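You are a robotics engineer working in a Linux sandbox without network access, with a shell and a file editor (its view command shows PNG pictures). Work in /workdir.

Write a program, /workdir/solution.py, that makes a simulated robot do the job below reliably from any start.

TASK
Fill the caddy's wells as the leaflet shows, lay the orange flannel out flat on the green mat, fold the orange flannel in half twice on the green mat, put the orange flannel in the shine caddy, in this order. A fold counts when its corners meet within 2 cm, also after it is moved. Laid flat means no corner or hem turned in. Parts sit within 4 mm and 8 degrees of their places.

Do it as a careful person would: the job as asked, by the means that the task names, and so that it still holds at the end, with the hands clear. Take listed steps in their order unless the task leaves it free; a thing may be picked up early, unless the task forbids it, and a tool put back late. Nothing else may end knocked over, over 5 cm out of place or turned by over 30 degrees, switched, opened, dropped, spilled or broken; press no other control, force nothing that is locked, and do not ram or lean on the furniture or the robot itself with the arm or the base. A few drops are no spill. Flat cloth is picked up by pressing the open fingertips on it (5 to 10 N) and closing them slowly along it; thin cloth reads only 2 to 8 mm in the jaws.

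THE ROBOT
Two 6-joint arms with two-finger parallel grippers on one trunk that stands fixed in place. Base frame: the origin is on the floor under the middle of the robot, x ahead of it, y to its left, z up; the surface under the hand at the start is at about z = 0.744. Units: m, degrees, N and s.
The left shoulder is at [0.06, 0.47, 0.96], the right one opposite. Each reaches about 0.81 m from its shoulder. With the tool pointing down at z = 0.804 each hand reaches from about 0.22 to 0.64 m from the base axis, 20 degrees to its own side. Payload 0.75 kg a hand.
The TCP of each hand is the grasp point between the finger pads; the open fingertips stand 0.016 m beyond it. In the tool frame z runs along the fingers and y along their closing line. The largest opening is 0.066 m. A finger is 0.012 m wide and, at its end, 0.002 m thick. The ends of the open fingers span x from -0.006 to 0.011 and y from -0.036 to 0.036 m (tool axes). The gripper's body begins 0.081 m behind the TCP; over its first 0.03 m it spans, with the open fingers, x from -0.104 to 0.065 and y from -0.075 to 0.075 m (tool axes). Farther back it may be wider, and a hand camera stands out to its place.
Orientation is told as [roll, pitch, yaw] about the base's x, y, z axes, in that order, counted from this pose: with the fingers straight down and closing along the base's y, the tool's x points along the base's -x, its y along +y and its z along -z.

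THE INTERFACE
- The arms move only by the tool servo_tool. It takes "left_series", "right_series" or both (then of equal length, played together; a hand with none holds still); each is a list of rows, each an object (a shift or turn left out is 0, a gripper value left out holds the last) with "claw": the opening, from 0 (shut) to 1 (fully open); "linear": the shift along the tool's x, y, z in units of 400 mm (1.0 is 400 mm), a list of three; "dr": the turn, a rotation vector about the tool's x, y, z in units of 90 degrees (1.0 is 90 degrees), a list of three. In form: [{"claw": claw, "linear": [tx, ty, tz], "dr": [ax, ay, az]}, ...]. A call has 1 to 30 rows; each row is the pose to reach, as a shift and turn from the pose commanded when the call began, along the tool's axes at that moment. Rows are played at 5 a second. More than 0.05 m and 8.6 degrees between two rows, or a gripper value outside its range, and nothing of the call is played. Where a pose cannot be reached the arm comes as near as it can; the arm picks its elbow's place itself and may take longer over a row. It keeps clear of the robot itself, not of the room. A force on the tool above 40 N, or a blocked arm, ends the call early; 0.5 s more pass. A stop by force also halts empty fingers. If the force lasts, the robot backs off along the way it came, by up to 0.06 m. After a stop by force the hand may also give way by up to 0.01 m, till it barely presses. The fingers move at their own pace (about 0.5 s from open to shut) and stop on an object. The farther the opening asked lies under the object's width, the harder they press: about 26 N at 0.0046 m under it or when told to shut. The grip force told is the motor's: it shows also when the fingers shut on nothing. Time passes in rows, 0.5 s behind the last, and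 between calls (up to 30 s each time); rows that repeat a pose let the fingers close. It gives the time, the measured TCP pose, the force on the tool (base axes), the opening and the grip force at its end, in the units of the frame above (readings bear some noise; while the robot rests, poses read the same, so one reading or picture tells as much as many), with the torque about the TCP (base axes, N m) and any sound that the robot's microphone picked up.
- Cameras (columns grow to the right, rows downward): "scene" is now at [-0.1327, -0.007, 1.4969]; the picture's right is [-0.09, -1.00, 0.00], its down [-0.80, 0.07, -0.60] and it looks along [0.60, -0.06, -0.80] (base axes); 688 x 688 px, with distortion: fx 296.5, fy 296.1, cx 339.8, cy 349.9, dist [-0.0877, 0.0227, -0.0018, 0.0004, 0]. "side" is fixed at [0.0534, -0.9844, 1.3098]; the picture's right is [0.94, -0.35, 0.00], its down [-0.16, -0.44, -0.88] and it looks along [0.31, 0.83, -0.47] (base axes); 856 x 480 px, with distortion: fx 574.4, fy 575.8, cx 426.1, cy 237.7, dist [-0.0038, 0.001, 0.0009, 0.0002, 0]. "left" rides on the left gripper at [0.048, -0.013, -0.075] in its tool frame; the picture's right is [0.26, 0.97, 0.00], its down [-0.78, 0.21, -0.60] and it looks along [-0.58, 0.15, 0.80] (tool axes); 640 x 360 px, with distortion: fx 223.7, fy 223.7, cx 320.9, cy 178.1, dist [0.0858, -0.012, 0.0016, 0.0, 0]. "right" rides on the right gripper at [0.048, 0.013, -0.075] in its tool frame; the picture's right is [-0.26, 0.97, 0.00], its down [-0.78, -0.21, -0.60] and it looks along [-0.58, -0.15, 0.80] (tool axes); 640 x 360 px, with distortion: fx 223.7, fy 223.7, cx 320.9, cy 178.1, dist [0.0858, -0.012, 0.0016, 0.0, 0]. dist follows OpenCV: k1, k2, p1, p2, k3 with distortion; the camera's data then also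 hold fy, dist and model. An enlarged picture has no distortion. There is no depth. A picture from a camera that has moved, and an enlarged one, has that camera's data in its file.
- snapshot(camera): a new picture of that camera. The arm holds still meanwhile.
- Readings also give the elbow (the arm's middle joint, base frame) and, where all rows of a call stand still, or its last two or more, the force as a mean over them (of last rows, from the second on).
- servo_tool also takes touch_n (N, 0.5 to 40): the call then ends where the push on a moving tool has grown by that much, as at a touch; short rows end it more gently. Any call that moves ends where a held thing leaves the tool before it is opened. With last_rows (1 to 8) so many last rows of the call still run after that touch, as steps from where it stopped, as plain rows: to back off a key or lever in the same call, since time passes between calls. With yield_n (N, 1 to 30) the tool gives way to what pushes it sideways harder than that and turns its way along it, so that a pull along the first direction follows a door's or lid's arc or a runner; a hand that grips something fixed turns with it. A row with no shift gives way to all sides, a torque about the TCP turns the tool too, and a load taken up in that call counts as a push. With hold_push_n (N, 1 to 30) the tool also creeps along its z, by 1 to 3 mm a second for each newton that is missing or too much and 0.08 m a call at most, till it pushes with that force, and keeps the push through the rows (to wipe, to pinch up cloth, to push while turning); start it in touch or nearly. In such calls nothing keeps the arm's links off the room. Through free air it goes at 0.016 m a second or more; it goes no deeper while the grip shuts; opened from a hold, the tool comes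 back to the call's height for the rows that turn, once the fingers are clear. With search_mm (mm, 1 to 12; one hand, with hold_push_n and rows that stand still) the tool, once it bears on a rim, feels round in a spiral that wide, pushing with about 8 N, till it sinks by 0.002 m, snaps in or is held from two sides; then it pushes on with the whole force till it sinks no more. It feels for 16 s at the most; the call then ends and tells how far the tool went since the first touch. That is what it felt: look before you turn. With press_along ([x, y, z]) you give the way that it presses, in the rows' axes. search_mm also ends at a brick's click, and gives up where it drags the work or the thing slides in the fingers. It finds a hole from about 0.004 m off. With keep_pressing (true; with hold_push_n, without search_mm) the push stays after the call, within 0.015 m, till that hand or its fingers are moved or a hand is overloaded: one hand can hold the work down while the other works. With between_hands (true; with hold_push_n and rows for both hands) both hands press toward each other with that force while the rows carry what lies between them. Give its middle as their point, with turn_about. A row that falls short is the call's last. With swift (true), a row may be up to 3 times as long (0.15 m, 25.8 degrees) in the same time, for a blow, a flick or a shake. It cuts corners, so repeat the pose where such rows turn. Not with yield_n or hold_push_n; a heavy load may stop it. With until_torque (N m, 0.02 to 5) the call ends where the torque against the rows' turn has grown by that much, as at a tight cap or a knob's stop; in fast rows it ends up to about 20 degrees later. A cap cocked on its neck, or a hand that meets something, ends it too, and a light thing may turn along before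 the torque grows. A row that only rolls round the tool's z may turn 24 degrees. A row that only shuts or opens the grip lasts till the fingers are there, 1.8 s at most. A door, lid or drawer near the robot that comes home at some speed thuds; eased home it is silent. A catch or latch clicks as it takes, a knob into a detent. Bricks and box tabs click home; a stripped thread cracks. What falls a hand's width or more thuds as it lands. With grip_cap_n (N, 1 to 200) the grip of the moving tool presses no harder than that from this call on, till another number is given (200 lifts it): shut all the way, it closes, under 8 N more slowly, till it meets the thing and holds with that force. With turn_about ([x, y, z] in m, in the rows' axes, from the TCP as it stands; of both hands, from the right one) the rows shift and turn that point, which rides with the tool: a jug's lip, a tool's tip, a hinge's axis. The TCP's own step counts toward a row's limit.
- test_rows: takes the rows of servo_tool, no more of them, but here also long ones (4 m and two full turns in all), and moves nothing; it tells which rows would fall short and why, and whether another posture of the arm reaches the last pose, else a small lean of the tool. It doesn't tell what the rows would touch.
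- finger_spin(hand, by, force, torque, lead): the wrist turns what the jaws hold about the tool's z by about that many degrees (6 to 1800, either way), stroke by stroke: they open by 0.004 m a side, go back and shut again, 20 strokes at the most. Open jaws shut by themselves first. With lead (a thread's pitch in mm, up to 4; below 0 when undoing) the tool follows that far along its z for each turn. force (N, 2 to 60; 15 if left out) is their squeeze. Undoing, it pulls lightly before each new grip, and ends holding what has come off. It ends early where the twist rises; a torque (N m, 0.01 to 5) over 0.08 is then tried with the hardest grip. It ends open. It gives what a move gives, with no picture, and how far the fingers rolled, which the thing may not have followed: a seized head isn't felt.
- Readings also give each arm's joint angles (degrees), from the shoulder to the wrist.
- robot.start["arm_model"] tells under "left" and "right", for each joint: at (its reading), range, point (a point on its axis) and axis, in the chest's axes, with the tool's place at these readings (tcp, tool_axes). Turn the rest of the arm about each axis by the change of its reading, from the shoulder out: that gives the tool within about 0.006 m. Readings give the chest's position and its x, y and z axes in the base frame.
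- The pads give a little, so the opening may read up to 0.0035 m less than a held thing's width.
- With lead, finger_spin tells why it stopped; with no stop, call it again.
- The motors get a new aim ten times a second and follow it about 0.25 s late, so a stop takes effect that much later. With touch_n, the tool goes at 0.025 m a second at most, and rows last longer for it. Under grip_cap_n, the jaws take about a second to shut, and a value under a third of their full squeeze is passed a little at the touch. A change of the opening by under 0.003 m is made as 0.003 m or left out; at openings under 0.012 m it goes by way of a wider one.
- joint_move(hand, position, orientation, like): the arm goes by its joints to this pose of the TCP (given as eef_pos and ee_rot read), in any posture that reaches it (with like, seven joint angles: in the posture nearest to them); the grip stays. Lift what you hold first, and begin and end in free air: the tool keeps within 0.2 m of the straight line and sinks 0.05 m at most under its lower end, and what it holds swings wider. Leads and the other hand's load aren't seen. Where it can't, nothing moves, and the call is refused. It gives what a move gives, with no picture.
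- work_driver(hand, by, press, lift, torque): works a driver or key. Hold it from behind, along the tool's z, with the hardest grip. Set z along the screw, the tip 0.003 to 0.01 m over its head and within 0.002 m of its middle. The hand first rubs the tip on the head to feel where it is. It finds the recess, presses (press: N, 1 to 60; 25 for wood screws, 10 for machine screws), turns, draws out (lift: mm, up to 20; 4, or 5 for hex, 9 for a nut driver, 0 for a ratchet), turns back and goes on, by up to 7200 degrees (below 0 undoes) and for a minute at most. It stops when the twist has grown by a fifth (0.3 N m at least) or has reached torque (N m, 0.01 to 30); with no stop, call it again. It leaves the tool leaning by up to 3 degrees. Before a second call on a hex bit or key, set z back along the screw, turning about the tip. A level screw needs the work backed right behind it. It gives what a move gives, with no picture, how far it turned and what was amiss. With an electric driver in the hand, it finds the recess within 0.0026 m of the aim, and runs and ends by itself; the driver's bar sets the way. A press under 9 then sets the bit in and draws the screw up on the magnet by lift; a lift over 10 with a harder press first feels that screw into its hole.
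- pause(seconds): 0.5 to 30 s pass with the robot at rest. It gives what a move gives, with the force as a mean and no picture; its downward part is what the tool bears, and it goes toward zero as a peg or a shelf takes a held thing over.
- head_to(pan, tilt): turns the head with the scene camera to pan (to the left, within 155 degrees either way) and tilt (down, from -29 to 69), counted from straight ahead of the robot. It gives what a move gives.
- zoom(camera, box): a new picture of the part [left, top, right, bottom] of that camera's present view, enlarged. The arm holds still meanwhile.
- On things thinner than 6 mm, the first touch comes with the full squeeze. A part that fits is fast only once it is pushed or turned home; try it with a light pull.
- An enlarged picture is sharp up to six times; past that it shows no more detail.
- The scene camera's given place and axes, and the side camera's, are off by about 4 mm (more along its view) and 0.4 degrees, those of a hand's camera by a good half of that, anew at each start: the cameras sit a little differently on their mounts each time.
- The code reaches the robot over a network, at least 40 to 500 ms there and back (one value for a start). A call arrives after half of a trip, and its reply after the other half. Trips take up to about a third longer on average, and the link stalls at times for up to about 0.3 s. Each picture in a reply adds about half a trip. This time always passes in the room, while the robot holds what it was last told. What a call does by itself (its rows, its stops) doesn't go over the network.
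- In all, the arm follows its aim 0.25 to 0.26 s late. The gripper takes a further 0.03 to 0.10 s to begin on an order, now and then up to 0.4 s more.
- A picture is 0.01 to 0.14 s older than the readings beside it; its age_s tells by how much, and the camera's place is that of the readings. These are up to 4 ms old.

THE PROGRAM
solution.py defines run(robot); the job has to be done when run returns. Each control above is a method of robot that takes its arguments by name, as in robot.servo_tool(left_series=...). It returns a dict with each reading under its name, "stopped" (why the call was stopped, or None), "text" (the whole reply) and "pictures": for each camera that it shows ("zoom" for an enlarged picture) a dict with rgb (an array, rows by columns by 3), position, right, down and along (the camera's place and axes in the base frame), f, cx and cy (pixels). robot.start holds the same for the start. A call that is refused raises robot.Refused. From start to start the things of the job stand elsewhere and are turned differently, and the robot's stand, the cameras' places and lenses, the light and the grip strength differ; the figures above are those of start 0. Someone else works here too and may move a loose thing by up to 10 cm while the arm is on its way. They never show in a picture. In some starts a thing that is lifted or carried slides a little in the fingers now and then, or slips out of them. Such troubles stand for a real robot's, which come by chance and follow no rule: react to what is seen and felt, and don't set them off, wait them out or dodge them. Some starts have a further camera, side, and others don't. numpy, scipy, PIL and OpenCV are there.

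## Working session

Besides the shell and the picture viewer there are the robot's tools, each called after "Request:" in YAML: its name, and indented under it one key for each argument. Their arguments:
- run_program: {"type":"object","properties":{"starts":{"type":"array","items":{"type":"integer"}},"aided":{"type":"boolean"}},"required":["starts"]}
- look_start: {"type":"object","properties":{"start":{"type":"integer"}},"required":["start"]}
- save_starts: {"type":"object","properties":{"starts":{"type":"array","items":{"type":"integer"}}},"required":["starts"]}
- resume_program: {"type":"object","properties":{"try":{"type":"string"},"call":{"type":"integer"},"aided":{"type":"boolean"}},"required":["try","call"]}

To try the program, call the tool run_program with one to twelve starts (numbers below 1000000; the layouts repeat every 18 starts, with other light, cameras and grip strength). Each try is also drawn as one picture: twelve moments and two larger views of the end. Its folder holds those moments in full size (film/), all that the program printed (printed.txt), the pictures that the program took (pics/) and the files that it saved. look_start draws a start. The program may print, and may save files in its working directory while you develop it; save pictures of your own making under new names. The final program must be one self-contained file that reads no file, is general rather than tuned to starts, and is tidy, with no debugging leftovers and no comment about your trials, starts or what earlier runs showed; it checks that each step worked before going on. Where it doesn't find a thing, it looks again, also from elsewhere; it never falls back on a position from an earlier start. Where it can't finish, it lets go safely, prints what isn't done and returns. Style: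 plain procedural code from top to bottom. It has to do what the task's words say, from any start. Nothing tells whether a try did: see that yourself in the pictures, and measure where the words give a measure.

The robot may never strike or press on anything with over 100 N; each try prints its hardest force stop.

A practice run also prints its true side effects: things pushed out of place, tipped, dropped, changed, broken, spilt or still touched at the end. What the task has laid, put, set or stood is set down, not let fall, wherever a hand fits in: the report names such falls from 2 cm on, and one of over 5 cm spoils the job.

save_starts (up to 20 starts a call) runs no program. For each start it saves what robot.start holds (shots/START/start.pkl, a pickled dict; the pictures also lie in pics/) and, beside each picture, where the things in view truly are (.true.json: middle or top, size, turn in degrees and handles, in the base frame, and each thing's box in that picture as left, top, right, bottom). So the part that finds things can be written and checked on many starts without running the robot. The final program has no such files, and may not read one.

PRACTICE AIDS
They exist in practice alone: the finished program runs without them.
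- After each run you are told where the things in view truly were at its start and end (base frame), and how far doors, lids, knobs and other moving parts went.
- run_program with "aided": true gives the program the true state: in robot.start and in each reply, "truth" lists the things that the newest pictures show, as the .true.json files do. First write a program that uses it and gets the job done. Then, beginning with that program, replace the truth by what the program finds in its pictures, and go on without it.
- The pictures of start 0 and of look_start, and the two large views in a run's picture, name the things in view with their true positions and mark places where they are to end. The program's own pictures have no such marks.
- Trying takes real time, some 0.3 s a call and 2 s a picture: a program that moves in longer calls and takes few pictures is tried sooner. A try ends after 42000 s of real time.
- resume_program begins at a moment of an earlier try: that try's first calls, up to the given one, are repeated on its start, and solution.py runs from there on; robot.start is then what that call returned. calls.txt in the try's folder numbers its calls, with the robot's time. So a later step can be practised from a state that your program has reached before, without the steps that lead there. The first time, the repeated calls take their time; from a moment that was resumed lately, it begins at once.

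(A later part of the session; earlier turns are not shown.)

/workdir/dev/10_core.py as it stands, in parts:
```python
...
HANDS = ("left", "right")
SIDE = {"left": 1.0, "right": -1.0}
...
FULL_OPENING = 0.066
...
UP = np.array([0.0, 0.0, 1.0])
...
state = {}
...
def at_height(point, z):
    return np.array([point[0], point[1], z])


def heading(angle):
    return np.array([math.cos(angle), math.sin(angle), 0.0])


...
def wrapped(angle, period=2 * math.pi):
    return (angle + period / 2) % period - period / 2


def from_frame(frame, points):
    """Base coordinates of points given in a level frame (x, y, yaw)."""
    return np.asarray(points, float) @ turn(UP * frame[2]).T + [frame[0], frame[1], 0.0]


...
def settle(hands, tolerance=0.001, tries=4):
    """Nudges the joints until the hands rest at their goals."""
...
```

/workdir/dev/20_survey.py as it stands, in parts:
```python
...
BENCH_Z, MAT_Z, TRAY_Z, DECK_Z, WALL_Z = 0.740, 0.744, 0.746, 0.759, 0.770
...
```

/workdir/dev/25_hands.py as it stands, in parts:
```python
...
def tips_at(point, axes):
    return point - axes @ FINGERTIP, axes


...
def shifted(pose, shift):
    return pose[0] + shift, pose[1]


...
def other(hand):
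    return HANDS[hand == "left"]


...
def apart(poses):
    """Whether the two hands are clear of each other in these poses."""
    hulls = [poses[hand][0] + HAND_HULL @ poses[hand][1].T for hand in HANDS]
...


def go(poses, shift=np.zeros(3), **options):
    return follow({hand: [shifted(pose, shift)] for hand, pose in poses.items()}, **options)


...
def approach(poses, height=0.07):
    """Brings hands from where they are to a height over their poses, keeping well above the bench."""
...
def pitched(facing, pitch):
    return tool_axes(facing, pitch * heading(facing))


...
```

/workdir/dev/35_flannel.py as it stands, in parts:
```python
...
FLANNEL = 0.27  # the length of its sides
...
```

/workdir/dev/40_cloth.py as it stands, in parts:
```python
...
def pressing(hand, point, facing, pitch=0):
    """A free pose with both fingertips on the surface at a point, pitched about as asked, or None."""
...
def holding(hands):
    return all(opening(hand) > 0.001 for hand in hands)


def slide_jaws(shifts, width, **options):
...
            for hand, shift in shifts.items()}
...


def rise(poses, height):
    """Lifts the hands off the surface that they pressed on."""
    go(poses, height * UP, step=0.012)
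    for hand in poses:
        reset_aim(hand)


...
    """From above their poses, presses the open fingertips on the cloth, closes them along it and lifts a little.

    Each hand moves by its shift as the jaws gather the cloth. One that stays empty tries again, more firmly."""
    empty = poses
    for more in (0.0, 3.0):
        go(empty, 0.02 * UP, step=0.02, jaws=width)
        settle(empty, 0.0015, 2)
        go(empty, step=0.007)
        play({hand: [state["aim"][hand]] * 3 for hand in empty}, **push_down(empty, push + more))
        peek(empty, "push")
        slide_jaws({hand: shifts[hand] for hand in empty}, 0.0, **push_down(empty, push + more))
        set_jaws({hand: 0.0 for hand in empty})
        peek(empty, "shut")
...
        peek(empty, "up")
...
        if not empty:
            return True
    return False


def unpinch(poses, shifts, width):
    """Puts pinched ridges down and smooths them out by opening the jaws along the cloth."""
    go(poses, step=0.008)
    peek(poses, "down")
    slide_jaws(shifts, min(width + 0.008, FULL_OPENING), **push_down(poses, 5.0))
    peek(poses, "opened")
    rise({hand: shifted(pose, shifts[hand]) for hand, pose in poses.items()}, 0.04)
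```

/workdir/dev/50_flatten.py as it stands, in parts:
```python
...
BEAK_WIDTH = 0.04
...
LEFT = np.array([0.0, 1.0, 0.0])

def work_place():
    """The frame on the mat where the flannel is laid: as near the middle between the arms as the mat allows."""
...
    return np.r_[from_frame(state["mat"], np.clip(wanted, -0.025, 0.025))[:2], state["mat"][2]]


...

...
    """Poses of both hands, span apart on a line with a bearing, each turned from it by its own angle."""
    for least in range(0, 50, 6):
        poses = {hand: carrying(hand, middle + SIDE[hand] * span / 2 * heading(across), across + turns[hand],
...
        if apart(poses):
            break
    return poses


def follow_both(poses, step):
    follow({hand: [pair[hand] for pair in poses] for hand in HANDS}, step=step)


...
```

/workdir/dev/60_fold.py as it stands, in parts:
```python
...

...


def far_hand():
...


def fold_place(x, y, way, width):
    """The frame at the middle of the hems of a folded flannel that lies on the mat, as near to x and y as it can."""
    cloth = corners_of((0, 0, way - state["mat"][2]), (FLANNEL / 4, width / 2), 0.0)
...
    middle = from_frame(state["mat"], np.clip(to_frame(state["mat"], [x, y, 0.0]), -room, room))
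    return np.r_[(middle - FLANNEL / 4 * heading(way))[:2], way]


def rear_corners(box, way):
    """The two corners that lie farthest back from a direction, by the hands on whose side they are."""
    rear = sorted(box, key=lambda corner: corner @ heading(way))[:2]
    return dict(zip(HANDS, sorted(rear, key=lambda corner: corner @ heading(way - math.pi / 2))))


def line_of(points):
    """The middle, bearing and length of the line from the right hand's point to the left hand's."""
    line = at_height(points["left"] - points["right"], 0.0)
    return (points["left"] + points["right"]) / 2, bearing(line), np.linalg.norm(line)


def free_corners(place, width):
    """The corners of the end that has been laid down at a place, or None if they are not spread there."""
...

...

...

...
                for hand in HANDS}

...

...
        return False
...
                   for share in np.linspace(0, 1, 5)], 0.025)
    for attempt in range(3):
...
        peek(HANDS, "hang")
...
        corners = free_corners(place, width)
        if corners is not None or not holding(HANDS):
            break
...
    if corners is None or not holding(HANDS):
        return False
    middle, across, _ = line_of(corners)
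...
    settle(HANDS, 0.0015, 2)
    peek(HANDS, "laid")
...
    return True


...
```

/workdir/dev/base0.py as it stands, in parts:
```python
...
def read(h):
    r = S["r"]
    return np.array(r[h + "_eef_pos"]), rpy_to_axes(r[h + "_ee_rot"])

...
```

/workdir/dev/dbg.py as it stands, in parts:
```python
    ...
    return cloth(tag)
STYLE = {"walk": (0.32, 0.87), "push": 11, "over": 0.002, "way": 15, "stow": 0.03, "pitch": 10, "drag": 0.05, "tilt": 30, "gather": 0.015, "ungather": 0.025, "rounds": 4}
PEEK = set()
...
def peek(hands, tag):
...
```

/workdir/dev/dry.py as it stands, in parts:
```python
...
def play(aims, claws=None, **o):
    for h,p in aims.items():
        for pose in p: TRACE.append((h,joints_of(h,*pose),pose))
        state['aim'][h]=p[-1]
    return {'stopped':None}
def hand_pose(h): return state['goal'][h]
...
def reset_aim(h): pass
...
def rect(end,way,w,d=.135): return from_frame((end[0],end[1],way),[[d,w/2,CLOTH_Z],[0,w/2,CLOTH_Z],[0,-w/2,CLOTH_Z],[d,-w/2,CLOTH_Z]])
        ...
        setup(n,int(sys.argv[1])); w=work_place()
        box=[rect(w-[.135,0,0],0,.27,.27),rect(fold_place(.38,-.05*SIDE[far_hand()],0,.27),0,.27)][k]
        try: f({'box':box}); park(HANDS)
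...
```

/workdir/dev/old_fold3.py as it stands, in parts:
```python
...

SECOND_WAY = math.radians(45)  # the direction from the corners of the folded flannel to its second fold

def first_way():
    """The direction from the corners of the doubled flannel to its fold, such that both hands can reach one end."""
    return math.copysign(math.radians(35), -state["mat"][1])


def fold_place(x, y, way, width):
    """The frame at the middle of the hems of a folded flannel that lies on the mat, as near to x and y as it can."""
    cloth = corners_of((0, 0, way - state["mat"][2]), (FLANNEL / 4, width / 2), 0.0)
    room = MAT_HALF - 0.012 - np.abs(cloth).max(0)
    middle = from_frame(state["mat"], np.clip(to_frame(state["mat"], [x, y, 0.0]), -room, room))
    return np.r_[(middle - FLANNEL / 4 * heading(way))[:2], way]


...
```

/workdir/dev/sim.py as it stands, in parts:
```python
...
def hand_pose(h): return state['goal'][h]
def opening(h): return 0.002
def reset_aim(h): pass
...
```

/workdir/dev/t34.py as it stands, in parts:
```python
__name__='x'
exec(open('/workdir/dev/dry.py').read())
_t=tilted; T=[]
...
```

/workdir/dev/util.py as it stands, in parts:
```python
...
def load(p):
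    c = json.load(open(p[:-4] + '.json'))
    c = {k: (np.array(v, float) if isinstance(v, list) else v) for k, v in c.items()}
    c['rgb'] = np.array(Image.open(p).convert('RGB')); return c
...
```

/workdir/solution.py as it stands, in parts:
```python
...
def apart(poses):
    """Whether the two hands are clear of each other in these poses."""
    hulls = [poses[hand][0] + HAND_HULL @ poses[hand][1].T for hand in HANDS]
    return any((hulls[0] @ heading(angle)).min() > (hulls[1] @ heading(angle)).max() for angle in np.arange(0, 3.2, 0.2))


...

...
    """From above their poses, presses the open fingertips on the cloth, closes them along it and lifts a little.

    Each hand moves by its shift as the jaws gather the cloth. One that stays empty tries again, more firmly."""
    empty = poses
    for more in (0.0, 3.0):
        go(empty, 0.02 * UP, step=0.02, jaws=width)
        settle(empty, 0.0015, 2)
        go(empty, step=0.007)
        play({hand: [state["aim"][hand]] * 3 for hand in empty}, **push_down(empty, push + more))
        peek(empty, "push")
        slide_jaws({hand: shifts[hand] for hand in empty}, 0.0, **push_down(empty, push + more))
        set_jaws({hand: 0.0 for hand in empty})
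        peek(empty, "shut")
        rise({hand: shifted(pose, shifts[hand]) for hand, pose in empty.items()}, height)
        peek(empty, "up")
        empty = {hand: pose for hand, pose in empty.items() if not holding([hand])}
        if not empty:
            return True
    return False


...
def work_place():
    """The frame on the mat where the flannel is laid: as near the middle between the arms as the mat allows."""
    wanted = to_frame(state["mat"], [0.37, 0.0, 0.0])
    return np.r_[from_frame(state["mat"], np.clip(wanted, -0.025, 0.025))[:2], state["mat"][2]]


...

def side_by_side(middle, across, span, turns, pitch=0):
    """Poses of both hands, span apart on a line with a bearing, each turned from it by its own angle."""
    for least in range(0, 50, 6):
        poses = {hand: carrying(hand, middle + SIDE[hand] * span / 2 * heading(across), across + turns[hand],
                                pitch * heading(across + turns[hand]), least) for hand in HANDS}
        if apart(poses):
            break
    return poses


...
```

View /workdir/pics/m.png

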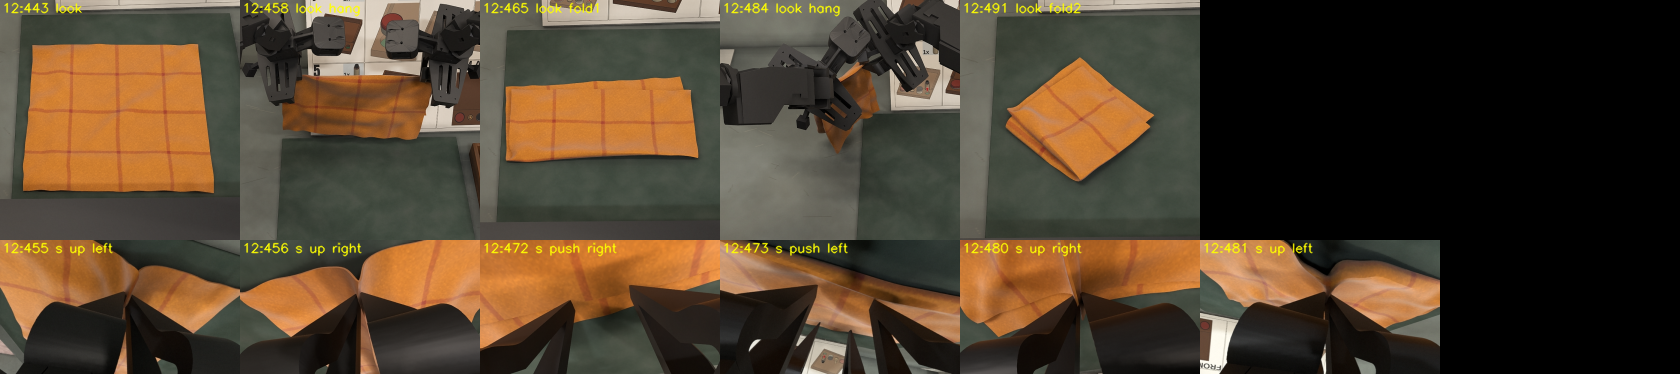

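```bash
cd /workdir && cp dev/60_fold.py dev/old_fold2.py
python3 - <<'E'
s=open('dev/40_cloth.py').read()
a=s.index('def slide_jaws'); b=s.index('def rise')
s=s[:a]+'''def slide_jaws(shifts, width, **options):
    """Brings the jaws slowly to a width, while each hand moves by its shift. Near their end they shut at once."""
    first = max(opening(hand) for hand in shifts)
    widths = np.linspace(first, width, math.ceil(abs(width - first) / 0.0045 + 1e-6) + 1)[1:]
    widths = np.repeat(np.r_[widths[:-1][widths[:-1] > 0.012], width], 2)
    shares = np.convolve(np.r_[first, widths], [0.5, 0.5], "valid")
    aims = {hand: [shifted(state["aim"][hand], shift * share) for share in (shares - first) / (width - first)]
            for hand, shift in shifts.items()}
    play(aims, {hand: widths / FULL_OPENING for hand in shifts}, **options)


'''+s[b:]
s=s.replace('''def pinch(poses, shifts, width, push=8.0, height=0.025):''','''def pinch(poses, shifts, width, push=8.0, least=0.001):''').replace('in empty.items()}, height)','in empty.items()}, 0.02)')
s=s.replace('if not holding([hand])}','if opening(hand) < least}')
open('dev/40_cloth.py','w').write(s)
s=open('dev/25_hands.py').read()
s=s.replace('''    return any((hulls[0] @ heading(angle)).min() > (hulls[1] @ heading(angle)).max() for angle in np.arange(0, 3.2, 0.2))''','''    ways = np.array([heading(angle) + slope * UP for angle in np.arange(0, 6.3, 0.1) for slope in (-0.4, -0.2, 0, 0.2, 0.4)]).T
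    return bool(np.any((hulls[0] @ ways).min(0) > (hulls[1] @ ways).max(0)))''')
open('dev/25_hands.py','w').write(s)
s=open('dev/50_flatten.py').read()
s=s.replace('def side_by_side(middle, across, span, turns, pitch=0):','def side_by_side(middle, across, span, turns, pitches=UPRIGHT):').replace('pitch * heading(across + turns[hand]), least)','pitches[hand] * heading(across + turns[hand]), least)')
s=s.replace('LEFT = np.array','UPRIGHT = {hand: 0 for hand in HANDS}\nLEFT = np.array').replace('[0.37, 0.0, 0.0]','[0.39, 0.0, 0.0]')
open('dev/50_flatten.py','w').write(s)
s=open('dev/old_fold3.py').read()
a=s.index('SECOND_WAY ='); b=s.index('def fold_place')
s=s[:a]+'''HEM = 0.044  # how far from a hem the finger stands toward which the other one gathers it
HEM_WIDTH = 0.036
SIDE_GAP = 0.018  # how far from its ends a hem is pinched


def far_hand():
    """The hand on whose side the doubled flannel is taken up: it takes the far corner there."""
    return "left" if state["mat"][1] < 0 else "right"


'''+s[b:]
s=s.replace('MAT_HALF - 0.012 - np.abs','MAT_HALF - 0.008 - np.abs')
a=s.index('def fold(flannel'); 
s=s[:a]+'''def fold(flannel, way, place, turns, pitches, push, least):
    """Folds the flannel by the hem at its rear end, as seen along a way.

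    It is lifted by that hem, its free half is laid down at the place, and the hem is brought back onto the free one."""
    middle, across, width = line_of(rear_corners(flannel["box"], way))
    ahead, span, last = heading(across - math.pi / 2), width - 2 * SIDE_GAP, place[2] + math.pi / 2

    def hem_grips(point, across):
        return {hand: pressing(hand, point + SIDE[hand] * span / 2 * heading(across), across + turns[hand], pitches[hand])
                for hand in HANDS}

    def held_at(point, across):
        return side_by_side(point, across, span, turns, pitches)

    poses = hem_grips(middle + (HEM - HEM_WIDTH / 2) * ahead, across)
    approach({hand: shifted(poses[hand], 0.015 * SIDE[hand] * heading(across)) for hand in HANDS})
    if not pinch(poses, {hand: (HEM_WIDTH / 2 + STYLE["over"]) * ahead for hand in HANDS}, HEM_WIDTH, push, least):
        return False
    lifted, start = middle + 0.11 * ahead, from_frame(place, [-0.085, 0.0, MAT_Z + 0.27])
    follow_both([held_at(at_height(lifted, MAT_Z + 0.17), across)]
                + [held_at(at_height(lifted + share * (start - lifted), start[2]), across + share * wrapped(last - across))
                   for share in np.linspace(0, 1, 5)], 0.025)
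    for attempt in range(3):
        go(held_at(start, last))
        peek(HANDS, "hang")
        follow_both([held_at(from_frame(place, [reach, 0.0, MAT_Z + height]), last)
                     for reach, height in ((-0.07, 0.23), (-0.02, 0.175), (0.06, 0.13), (0.15, 0.1))], 0.025)
        corners = free_corners(place, width)
        if corners is not None or not holding(HANDS):
            break
        go(held_at(from_frame(place, [0.08, 0.0, start[2]]), last))
    if corners is None or not holding(HANDS):
        return False
    middle, across, _ = line_of(corners)
    ahead = heading(across - math.pi / 2)
    follow_both([held_at(at_height(middle + (HEM + reach) * ahead, MAT_Z + height), across)
                 for reach, height in ((0.075, 0.075), (0.035, 0.045), (0.008, 0.025), (0.0, 0.018))], 0.014)
    settle(HANDS, 0.0015, 2)
    peek(HANDS, "laid")
    unpinch(hem_grips(middle + HEM * ahead, across), {hand: -(HEM_WIDTH / 2 + 0.004) * ahead for hand in HANDS}, HEM_WIDTH)
    return True


def first_fold(flannel):
    """The hands face each other over the near hem."""
    place = fold_place(0.38, -0.05 * SIDE[far_hand()], state["mat"][2], FLANNEL)
    return fold(flannel, place[2], place, {"left": math.pi, "right": 0.0}, {hand: 14 for hand in HANDS}, 8.0, 0.001)


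def second_fold(flannel):
    """Both hands face along the short hem, and the one behind leans back to make room."""
    far = far_hand()
    place = fold_place(0.38, 0.0, state["mat"][2] - SIDE[far] * math.radians(STYLE["way"]), FLANNEL / 2)
    return fold(flannel, -SIDE[far] * math.pi / 2, place, {hand: math.pi * (far == "right") for hand in HANDS},
                {far: 0, other(far): 34}, STYLE["push"], 0.0028)
'''
open('dev/60_fold.py','w').write(s)
s=open('dev/dry.py').read()
s=s.replace("rect(fold_place(.41,0,first_way(),.27),first_way(),.27)","rect(fold_place(.38,-.05*SIDE[far_hand()],0,.27),0,.27)").replace('def opening(h): return 0.002','def opening(h): return 0.004')
open('dev/dry.py','w').write(s)
E
sed -i 's/"push": 11/"push": 11, "over": 0.002, "way": 15/' dev/dbg.py; python3 dev/dry.py 0 | sed 's/  */ /g'; python3 - <<'E'
exec(open('/workdir/dev/load.py').read())
for p in (26,30,34,38):
    print(p,[apart({'left':tips_at(np.zeros(3),pitched(0,math.radians(p))),'right':tips_at(np.array([s,0,0]),pitched(0,0))}) for s in (.09,.095,.1,.105,.11)])
E
```

```text
f 0 [14, 14, 14, 14] l q2< 62 q4 -12.. 0 q5 37.. 89 q6 -0.. 48 j 8 r q2< 38 q4 -0.. 31 q5 20.. 89 q6 -78.. 0 j 12 short 0 clash 0
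f 1 [14, 14, 14, 14] l q2< 65 q4 -12.. 0 q5 42.. 93 q6 -0.. 48 j 9 r q2< 40 q4 -0.. 25 q5 28.. 89 q6 -79.. 0 j 12 short 0 clash 0
f 3 [14, 14, 14, 14] l q2< 54 q4 -15.. 0 q5 35.. 89 q6 -0.. 53 j 8 r q2< 42 q4 -0.. 24 q5 26.. 89 q6 -68.. 0 j 10 short 0 clash 0
f 6 [14, 14, 14, 14] l q2< 54 q4 -18.. 0 q5 30.. 89 q6 -0.. 55 j 7 r q2< 42 q4 -0.. 22 q5 29.. 89 q6 -67.. 0 j 10 short 0 clash 0
f 11 [14, 14, 14, 14] l q2< 43 q4 -22.. 0 q5 29.. 89 q6 -0.. 67 j 10 r q2< 54 q4 -0.. 18 q5 29.. 89 q6 -57.. 0 j 7 short 0 clash 0
f 5 [14, 14, 14, 14] l q2< 42 q4 -22.. 0 q5 27.. 89 q6 -0.. 67 j 10 r q2< 54 q4 -0.. 15 q5 33.. 89 q6 -53.. 0 j 7 short 0 clash 0
f 14 [14, 14, 14, 14] l q2< 42 q4 -23.. 0 q5 22.. 89 q6 -0.. 67 j 10 r q2< 54 q4 -0.. 15 q5 28.. 89 q6 -53.. 0 j 7 short 0 clash 0
f 16 [14, 14, 14, 14] l q2< 48 q4 -21.. 0 q5 30.. 89 q6 -0.. 67 j 10 r q2< 55 q4 -0.. 18 q5 35.. 89 q6 -60.. 0 j 7 short 0 clash 0
s 0 [6, 34, 0, 34] l q2< 78 q4 -0.. 5 q5 62..100 q6 -142.. 0 j 9 r q2< 60 q4 -53.. 92 q5 14.. 89 q6 -114..105 j 14 short 0 clash 0
s 1 [8, 34, 0, 34] l q2< 79 q4 -0.. 7 q5 64..103 q6 -139.. 0 j 10 r q2< 60 q4 -53.. 81 q5 15.. 89 q6 -105..104 j 12 short 0 clash 0
s 3 [0, 34, 0, 34] l q2< 70 q4 -0.. 0 q5 55..102 q6 -139.. 0 j 9 r q2< 68 q4 -46.. 73 q5 12.. 89 q6 -91.. 97 j 11 short 0 clash 0
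s 6 [0, 34, 0, 34] l q2< 70 q4 -0.. 0 q5 55..102 q6 -139.. 0 j 9 r q2< 68 q4 -46.. 73 q5 12.. 89 q6 -91.. 97 j 11 short 0 clash 0
s 11 [34, 0, 34, 0] l q2< 68 q4 -73.. 46 q5 12.. 89 q6 -97.. 91 j 11 r q2< 70 q4 -0.. 0 q5 55..102 q6 -0..139 j 9 short 0 clash 0
s 5 [34, 0, 34, 0] l q2< 68 q4 -73.. 46 q5 12.. 89 q6 -97.. 91 j 11 r q2< 70 q4 -0.. 0 q5 55..102 q6 -0..139 j 9 short 0 clash 0
s 14 [34, 0, 34, 0] l q2< 68 q4 -73.. 46 q5 12.. 89 q6 -97.. 91 j 11 r q2< 70 q4 -0.. 0 q5 55..102 q6 -0..139 j 9 short 0 clash 0
s 16 [34, 0, 34, 0] l q2< 69 q4 -65.. 46 q5 14.. 89 q6 -96.. 84 j 10 r q2< 72 q4 -0.. 0 q5 58..106 q6 -0..136 j 12 short 0 clash 0
26 [False, False, False, True, True]
30 [False, True, True, True, True]
34 [True, True, True, True, True]
38 [True, True, True, True, True]
```

```bash
cd /workdir && ls dev && wc -l dev/[0-9]*.py && cat dev/60_fold.py && cat dev/e22.py
```

```text
10_core.py
20_survey.py
25_hands.py
30_parts.py
35_flannel.py
40_cloth.py
50_flatten.py
60_fold.py
__pycache__
_cache.py
_state.py
_v.py
base0.py
both.sh
build.sh
cache.py
calls.py
cl.sh
corners.py
crops.py
dbg.py
dry.py
e1.py
e10.py
e11.py
e12.py
e13.py
e14.py
e15.py
e16.py
e17.py
e18.py
e19.py
e2.py
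e20.py
e21.py
e22.py
e23.py
e24.py
e25.py
e3.py
e4.py
e5.py
e6.py
e7.py
e8.py
e9.py
ex.py
fl.sh
lg.sh
load.py
mont.py
obs1.pkl
old_cloth.py
old_flatten.py
old_fold.py
old_fold2.py
old_fold3.py
old_parts.py
old_parts2.py
peeks.py
resume.py
seq.py
shape.py
sim.py
t1.py
t10.py
t11.py
t12.py
t13.py
t14.py
t15.py
t16.py
t17.py
t18.py
t19.py
t2.py
t20.py
t21.py
t22.py
t23.py
t24.py
t25.py
t26.py
t27.py
t28.py
t29.py
t3.py
t30.py
t31.py
t32.py
t33.py
t34.py
t4.py
t5.py
t6.py
t7.py
t8.py
t9.py
tips.py
util.py
  438 dev/10_core.py
  368 dev/20_survey.py
  123 dev/25_hands.py
  434 dev/30_parts.py
  127 dev/35_flannel.py
   72 dev/40_cloth.py
  212 dev/50_flatten.py
  105 dev/60_fold.py
 1879 total


# ---------------------------------------------------------------- folding

HEM = 0.044  # how far from a hem the finger stands toward which the other one gathers it
HEM_WIDTH = 0.036
SIDE_GAP = 0.018  # how far from its ends a hem is pinched


def far_hand():
    """The hand on whose side the doubled flannel is taken up: it takes the far corner there."""
    return "left" if state["mat"][1] < 0 else "right"


def fold_place(x, y, way, width):
    """The frame at the middle of the hems of a folded flannel that lies on the mat, as near to x and y as it can."""
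    cloth = corners_of((0, 0, way - state["mat"][2]), (FLANNEL / 4, width / 2), 0.0)
    room = MAT_HALF - 0.008 - np.abs(cloth).max(0)
    middle = from_frame(state["mat"], np.clip(to_frame(state["mat"], [x, y, 0.0]), -room, room))
    return np.r_[(middle - FLANNEL / 4 * heading(way))[:2], way]


def rear_corners(box, way):
    """The two corners that lie farthest back from a direction, by the hands on whose side they are."""
    rear = sorted(box, key=lambda corner: corner @ heading(way))[:2]
    return dict(zip(HANDS, sorted(rear, key=lambda corner: corner @ heading(way - math.pi / 2))))


def line_of(points):
    """The middle, bearing and length of the line from the right hand's point to the left hand's."""
    line = at_height(points["left"] - points["right"], 0.0)
    return (points["left"] + points["right"]) / 2, bearing(line), np.linalg.norm(line)


def free_corners(place, width):
    """The corners of the end that has been laid down at a place, or None if they are not spread there."""
    region = corners_of(np.r_[from_frame(place, [0.04, 0, 0])[:2], place[2]], (0.09, width / 2 + 0.04), CLOTH_Z)
    flannel = map_flannel(scene_zoom(region), region.min(0), region.max(0))
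    VIEWS[-1][1]["tag"] = "look free"
    if flannel is None:
        return None
    along = to_frame(place, flannel["grid"])[..., 0]
    flannel["mask"] &= along < along[flannel["mask"]].min() + 0.075
    outline = outline_of(flannel)
    corners = rear_corners(fit_box(outline), place[2])
    gap = max(np.linalg.norm(outline - corner, axis=1).min() for corner in corners.values())
    log("FREE", [to_frame(place, c)[:2] for c in corners.values()], "gap %.3f" % gap, "true", to_frame(place, cloth())[:, :2].ravel())
    return corners if gap < 0.01 and abs(line_of(corners)[2] - width) < 0.015 else None


def fold(flannel, way, place, turns, pitches, push, least):
    """Folds the flannel by the hem at its rear end, as seen along a way.

    It is lifted by that hem, its free half is laid down at the place, and the hem is brought back onto the free one."""
    middle, across, width = line_of(rear_corners(flannel["box"], way))
    ahead, span, last = heading(across - math.pi / 2), width - 2 * SIDE_GAP, place[2] + math.pi / 2

    def hem_grips(point, across):
        return {hand: pressing(hand, point + SIDE[hand] * span / 2 * heading(across), across + turns[hand], pitches[hand])
                for hand in HANDS}

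    def held_at(point, across):
        return side_by_side(point, across, span, turns, pitches)

    poses = hem_grips(middle + (HEM - HEM_WIDTH / 2) * ahead, across)
    approach({hand: shifted(poses[hand], 0.015 * SIDE[hand] * heading(across)) for hand in HANDS})
    if not pinch(poses, {hand: (HEM_WIDTH / 2 + STYLE["over"]) * ahead for hand in HANDS}, HEM_WIDTH, push, least):
        return False
    lifted, start = middle + 0.11 * ahead, from_frame(place, [-0.085, 0.0, MAT_Z + 0.27])
    follow_both([held_at(at_height(lifted, MAT_Z + 0.17), across)]
                + [held_at(at_height(lifted + share * (start - lifted), start[2]), across + share * wrapped(last - across))
                   for share in np.linspace(0, 1, 5)], 0.025)
    for attempt in range(3):
        go(held_at(start, last))
        peek(HANDS, "hang")
        follow_both([held_at(from_frame(place, [reach, 0.0, MAT_Z + height]), last)
                     for reach, height in ((-0.07, 0.23), (-0.02, 0.175), (0.06, 0.13), (0.15, 0.1))], 0.025)
        corners = free_corners(place, width)
        if corners is not None or not holding(HANDS):
            break
        go(held_at(from_frame(place, [0.08, 0.0, start[2]]), last))
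    if corners is None or not holding(HANDS):
        return False
    middle, across, _ = line_of(corners)
    ahead = heading(across - math.pi / 2)
    follow_both([held_at(at_height(middle + (HEM + reach) * ahead, MAT_Z + height), across)
                 for reach, height in ((0.075, 0.075), (0.035, 0.045), (0.008, 0.025), (0.0, 0.018))], 0.014)
    settle(HANDS, 0.0015, 2)
    peek(HANDS, "laid")
    unpinch(hem_grips(middle + HEM * ahead, across), {hand: -(HEM_WIDTH / 2 + 0.004) * ahead for hand in HANDS}, HEM_WIDTH)
    return True


def first_fold(flannel):
    """The hands face each other over the near hem."""
    place = fold_place(0.38, -0.05 * SIDE[far_hand()], state["mat"][2], FLANNEL)
    return fold(flannel, place[2], place, {"left": math.pi, "right": 0.0}, {hand: 14 for hand in HANDS}, 8.0, 0.001)


def second_fold(flannel):
    """Both hands face along the short hem, and the one behind leans back to make room."""
    far = far_hand()
    place = fold_place(0.38, 0.0, state["mat"][2] - SIDE[far] * math.radians(STYLE["way"]), FLANNEL / 2)
    return fold(flannel, -SIDE[far] * math.pi / 2, place, {hand: math.pi * (far == "right") for hand in HANDS},
                {far: 0, other(far): 34}, STYLE["push"], 0.0028)

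@guarded
def run(robot):
    restore(robot)
    f, c = seen("look")
    PEEK.update(["up", "hang"])
    assert first_fold(f); park(HANDS)
    f, c = seen("look fold1")
    PEEK.update(["push"])
    assert second_fold(f); park(HANDS)
    f, c = seen("look fold2")
```

```bash
cd /workdir && cat dev/40_*.py dev/50_*.py
```

```text
# ---------------------------------------------------------------- handling cloth

LAYER = 0.0018  # what each layer of a pinched ridge reads in the jaws


def pressing(hand, point, facing, pitch=0):
    """A free pose with both fingertips on the surface at a point, pitched about as asked, or None."""
    for lean in sorted(range(-44, 45, 2), key=lambda lean: abs(lean - pitch)):
        heel = 0.008 * abs(math.sin(math.radians(lean)))
        pose = leaning(hand, surface_at(point) + heel * UP, facing, heading(facing), [lean])
        if pose is not None:
            return pose
    return None


def layers(hand):
    return opening(hand) / LAYER


def holding(hands):
    return all(opening(hand) > 0.001 for hand in hands)


def slide_jaws(shifts, width, **options):
    """Brings the jaws slowly to a width, while each hand moves by its shift. Near their end they shut at once."""
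    first = max(opening(hand) for hand in shifts)
    widths = np.linspace(first, width, math.ceil(abs(width - first) / 0.0045 + 1e-6) + 1)[1:]
    widths = np.repeat(np.r_[widths[:-1][widths[:-1] > 0.012], width], 2)
    shares = np.convolve(np.r_[first, widths], [0.5, 0.5], "valid")
    aims = {hand: [shifted(state["aim"][hand], shift * share) for share in (shares - first) / (width - first)]
            for hand, shift in shifts.items()}
    play(aims, {hand: widths / FULL_OPENING for hand in shifts}, **options)


def rise(poses, height):
    """Lifts the hands off the surface that they pressed on."""
    go(poses, height * UP, step=0.012)
    for hand in poses:
        reset_aim(hand)


def pinch(poses, shifts, width, push=8.0, least=0.001):
    """From above their poses, presses the open fingertips on the cloth, closes them along it and lifts a little.

    Each hand moves by its shift as the jaws gather the cloth. One that stays empty tries again, more firmly."""
    empty = poses
    for more in (0.0, 3.0):
        go(empty, 0.02 * UP, step=0.02, jaws=width)
        settle(empty, 0.0015, 2)
        go(empty, step=0.007)
        play({hand: [state["aim"][hand]] * 3 for hand in empty}, **push_down(empty, push + more))
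        peek(empty, "push")
        slide_jaws({hand: shifts[hand] for hand in empty}, 0.0, **push_down(empty, push + more))
        set_jaws({hand: 0.0 for hand in empty})
        peek(empty, "shut")
        rise({hand: shifted(pose, shifts[hand]) for hand, pose in empty.items()}, 0.02)
        peek(empty, "up")
        empty = {hand: pose for hand, pose in empty.items() if opening(hand) < least}
        if not empty:
            return True
    return False


def unpinch(poses, shifts, width):
    """Puts pinched ridges down and smooths them out by opening the jaws along the cloth."""
    go(poses, step=0.008)
    peek(poses, "down")
    slide_jaws(shifts, min(width + 0.008, FULL_OPENING), **push_down(poses, 5.0))
    peek(poses, "opened")
    rise({hand: shifted(pose, shifts[hand]) for hand, pose in poses.items()}, 0.04)


# ---------------------------------------------------------------- laying the flannel flat

DIAGONAL = FLANNEL * math.sqrt(2)
BEAK = 0.034  # how far inside a corner it is pinched, across its diagonal
BEAK_WIDTH = 0.04
UPRIGHT = {hand: 0 for hand in HANDS}
LEFT = np.array([0.0, 1.0, 0.0])


def work_place():
    """The frame on the mat where the flannel is laid: as near the middle between the arms as the mat allows."""
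    wanted = to_frame(state["mat"], [0.39, 0.0, 0.0])
    return np.r_[from_frame(state["mat"], np.clip(wanted, -0.025, 0.025))[:2], state["mat"][2]]


def lane():
    """A point between the arms, clear of the caddy and of the bench's edge."""
    return np.array([max(state["mat"][0] - 0.08, 0.34), max(state["mat"][1] + 0.01, 0.0), MAT_Z])


def is_flat(flannel):
    return flannel["gaps"].max() < 0.009 and flannel["sides"].min() > 0.955 * FLANNEL and flannel["area"] > 0.95 * FLANNEL ** 2


def lies_on_mat(flannel):
    return np.abs(to_frame(state["mat"], flannel["box"])[:, :2]).max() < MAT_HALF


def tip_grip(hand, tip, depth=BEAK, slants=(0, 15, -15, 30, -30, 45, -45, 60, -60)):
    """A pose that raises a ridge along the middle of a tip, or as nearly along it as the arm allows, or None."""
    point = tip["point"] + depth * tip["inward"]
    if np.all(np.abs(to_frame(state["caddy"], point)[:2]) < CADDY_HALF + 0.03):
        return None
    for slant, pitch in itertools.product(slants, (0, 12, 24)):
        facing = bearing(tip["inward"]) + math.radians(slant)
        pose = pressing(hand, point, facing, pitch) if abs(wrapped(facing - bearing(outward(hand, point)))) < 2.6 else None
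        if pose is not None and apart({hand: pose, other(hand): state["goal"][other(hand)]}):
            return pose
    return None


def take(hand, tip, pose):
    """Pinches a tip, moving inward as the jaws gather the cloth. False if they stay empty."""
    approach({hand: pose})
    state["slant"][hand] = wrapped(facing_of(hand) - bearing(tip["inward"]))
    return pinch({hand: pose}, {hand: STYLE["gather"] * tip["inward"]}, BEAK_WIDTH)


def put_down(hands):
    """Stands the hands on the bench where they are and smooths out the tips that they hold."""
    for pitch in (0, 12, 24):
        poses = {hand: pressing(hand, held_point(hand), facing_of(hand), pitch)
                 or tips_at(surface_at(held_point(hand)), state["goal"][hand][1]) for hand in hands}
        if apart({**goals(HANDS), **poses}):
            break
    unpinch(poses, {hand: -STYLE["ungather"] * heading(facing_of(hand) - state["slant"][hand]) for hand in hands}, BEAK_WIDTH)
    park(hands)


def trail(hand, end):
    """Lifts the held flannel till it hangs free and trails it to the left, so that a corner lies farthest behind."""
    point, start = held_point(hand), np.array([end[0], max(end[1] - 0.55, state["mat"][1] - 0.13), 0.0])
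    facing = -math.pi / 2 + state["slant"][hand] if hand == "left" else math.pi / 2
    rolls = [wrapped(angle - bearing(outward(hand, place))) for angle, place in ((facing_of(hand), point), (facing, start))]
    path = []
    for share, z in ((0.0, 0.86), (0.1, 1.0), (0.3, 1.12), (0.6, 1.13), (1.0, 1.11)):
        place = at_height(point + share * (start - point), z)
        path.append(carrying(hand, place, bearing(outward(hand, place)) + rolls[0] + share * (rolls[1] - rolls[0])))
    follow({hand: path}, step=0.035)
    peek([hand], "hang")
    follow({hand: [carrying(hand, at_height(start + share * (end - start), MAT_Z + height), facing)
                   for share, height in ((0.3, 0.3), (0.58, 0.23), (0.82, 0.11), (0.93, 0.035), (1.0, 0.012))]}, step=0.025)
    peek([hand], "laid")
    return holding([hand])


def side_by_side(middle, across, span, turns, pitches=UPRIGHT):
    """Poses of both hands, span apart on a line with a bearing, each turned from it by its own angle."""
    for least in range(0, 50, 6):
        poses = {hand: carrying(hand, middle + SIDE[hand] * span / 2 * heading(across), across + turns[hand],
                                pitches[hand] * heading(across + turns[hand]), least) for hand in HANDS}
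        if apart(poses):
            break
    return poses


def follow_both(poses, step):
    follow({hand: [pair[hand] for pair in poses] for hand in HANDS}, step=step)


def stretch():
    """Lifts what both hands hold and draws it taut. Gives the span, and the hands' turns from the line between them."""
    middle, line = (held_point("left") + held_point("right")) / 2, held_point("left") - held_point("right")
    span, across, high = np.linalg.norm(line), bearing(line), at_height(lane(), 1.03)
    turns = {hand: facing_of(hand) - across for hand in HANDS}
    follow_both([side_by_side(middle + np.array([share, share, rise]) * (high - middle),
                              across + share * wrapped(math.pi / 2 - across), span - 0.01, turns)
                 for share, rise in ((0.0, 0.2), (0.1, 0.6), (0.4, 0.95), (0.7, 1.0), (1.0, 1.0))], 0.03)
    for span in np.arange(span + 0.005, DIAGONAL, 0.015):
        go(side_by_side(high, math.pi / 2, span, turns))
        reached = np.linalg.norm(tips_of("left") - tips_of("right"))
        log("STRETCH %.3f %.3f" % (span, reached), [opening(hand) for hand in HANDS])
        if reached < span - 0.01 or not holding(HANDS):
            break
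    peek(HANDS, "hang")
    return reached, turns


def spread(end, way, length, span, turns):
    """Lays down what hangs this long from both hands, which go forward (way 1) or back (-1) and finish about end."""
    ahead = way * heading(state["mat"][2])
    follow_both([side_by_side(end - short * ahead + height * UP, state["mat"][2] + math.pi / 2, span, turns)
                 for short, height in ((length + 0.08, length + 0.03), (length, length - 0.015), (0.07, 0.055),
                                       (0.025, 0.022), (0.0, 0.012))], 0.02)
    peek(HANDS, "laid")
    return holding(HANDS)


def next_corner(point, tip):
    """How likely a tip is the corner next to the one that is pinched at a point."""
    line = at_height(point - tip["point"], 0.0)
    angle = abs(wrapped(bearing(line) - bearing(tip["inward"])))
    return (tip["corner"] + 0.02) / (1 + ((np.linalg.norm(line) - 0.242) / 0.025) ** 4 + ((angle - 0.72) / 0.35) ** 4)


def first_tip(flannel):
    """The tip for the left hand to begin with, its grip, and whether the right hand can then take the next corner."""
    options = []
    for tip in flannel["tips"]:
        pose = tip_grip("left", tip)
        if pose is not None:
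            point = tip["point"] + BEAK * tip["inward"]
            partner = max([next_corner(point, second) for second in flannel["tips"]
                           if unit(point - second["point"])[1] > 0.35 and tip_grip("right", second)], default=0.0)
            paired = min(partner, tip["corner"]) > 0.18
            options.append((tip["corner"] + paired * (1 + partner) + np.linalg.norm(tip["point"] - flannel["middle"]),
                            tip, pose, paired))
    return max(options, key=lambda option: option[0], default=(0, None, None, False))[1:]


def second_tip(flannel, least):
    """The tip for the right hand and its grip: the next corner if it shows this well, else the farthest tip."""
    point = held_point("left")
    options = [(tip, tip_grip("right", tip)) for tip in flannel["tips"] if tip["point"][1] < point[1] - 0.06]
    return max([option for option in options if option[1] is not None], default=(None, None), key=lambda option: (
        max(next_corner(point, option[0]), least), np.linalg.norm(option[0]["point"] - point) + 0.03 * option[0]["corner"]))


def drag_over(hand, flannel, point):
    """Takes the reachable tip that is farthest from a point and trails the flannel by it."""
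    for tip in sorted(flannel["tips"], key=lambda tip: -np.linalg.norm(tip["point"] - point) - 0.03 * tip["corner"]):
        pose = tip_grip(hand, tip)
        if pose is not None:
            return take(hand, tip, pose) and trail(hand, at_height(lane(), 0.0) * [1, 0, 0] + (0.33 if hand == "left" else 0.15) * LEFT)
    return False


def open_out(flannel):
    """Gets two neighbouring corners into the hands and spreads the flannel by them.

    Where none show, a trailed flannel gives opposite corners, and spread by these it lies as a triangle."""
    tip, pose, paired = first_tip(flannel)
    log("FIRST", None if tip is None else (tip["point"], tip["corner"]), paired)
    if tip is None:
        drag_over("right", flannel, np.array([0.4, -1.0, 0.0]))
        return
    end = np.array([lane()[0], 0.33 + 0.4 * lane()[1], 0.0])
    if not take("left", tip, pose) or not (paired or trail("left", end)):
        return
    if not paired and tip["corner"] < 0.4:
        put_down(["left"])
        if not drag_over("left", seen("look drag")[0], end):
            return
    for least in (0.0 if paired else 0.3, 0.0):
        tip, pose = second_tip(seen("look held")[0], least)
        log("SECOND", None if tip is None else (tip["point"], tip["corner"], next_corner(held_point("left"), tip)))
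        if tip is None or not take("right", tip, pose):
            return
        way = np.sign(np.cross(tip["inward"], held_point("right") - held_point("left"))[2])
        span, turns = stretch()
        if not holding(HANDS):
            return
        if span < 0.255:
            spread(from_frame(work_place(), [way * 0.097, 0.0, MAT_Z]), way, FLANNEL - 0.03, span, turns)
            return
        if not spread(lane() + [0.09, 0.0, 0.0], 1, DIAGONAL / 2, span, turns):
            return
        put_down(["right"])


def release():
    """Lays down whatever the hands hold and clears them away."""
    held = [hand for hand in HANDS if holding([hand]) and opening(hand) < 0.015]
    if len(held) == 1 and held_point(held[0])[2] > MAT_Z + 0.06:
        park([other(held[0])])
        trail(held[0], np.array([lane()[0], 0.33 if held[0] == "left" else 0.15, 0.0]))
    if held:
        put_down(held)
    park(HANDS)


def lay_flat():
    state["slant"] = {hand: 0.0 for hand in HANDS}
    for count in range(STYLE["rounds"]):
        flannel = seen("look round%d" % count)[0]
        if is_flat(flannel) and not STYLE.get("again"):
            return flannel
        open_out(flannel)
        release()
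    return seen("look last")[0]
```

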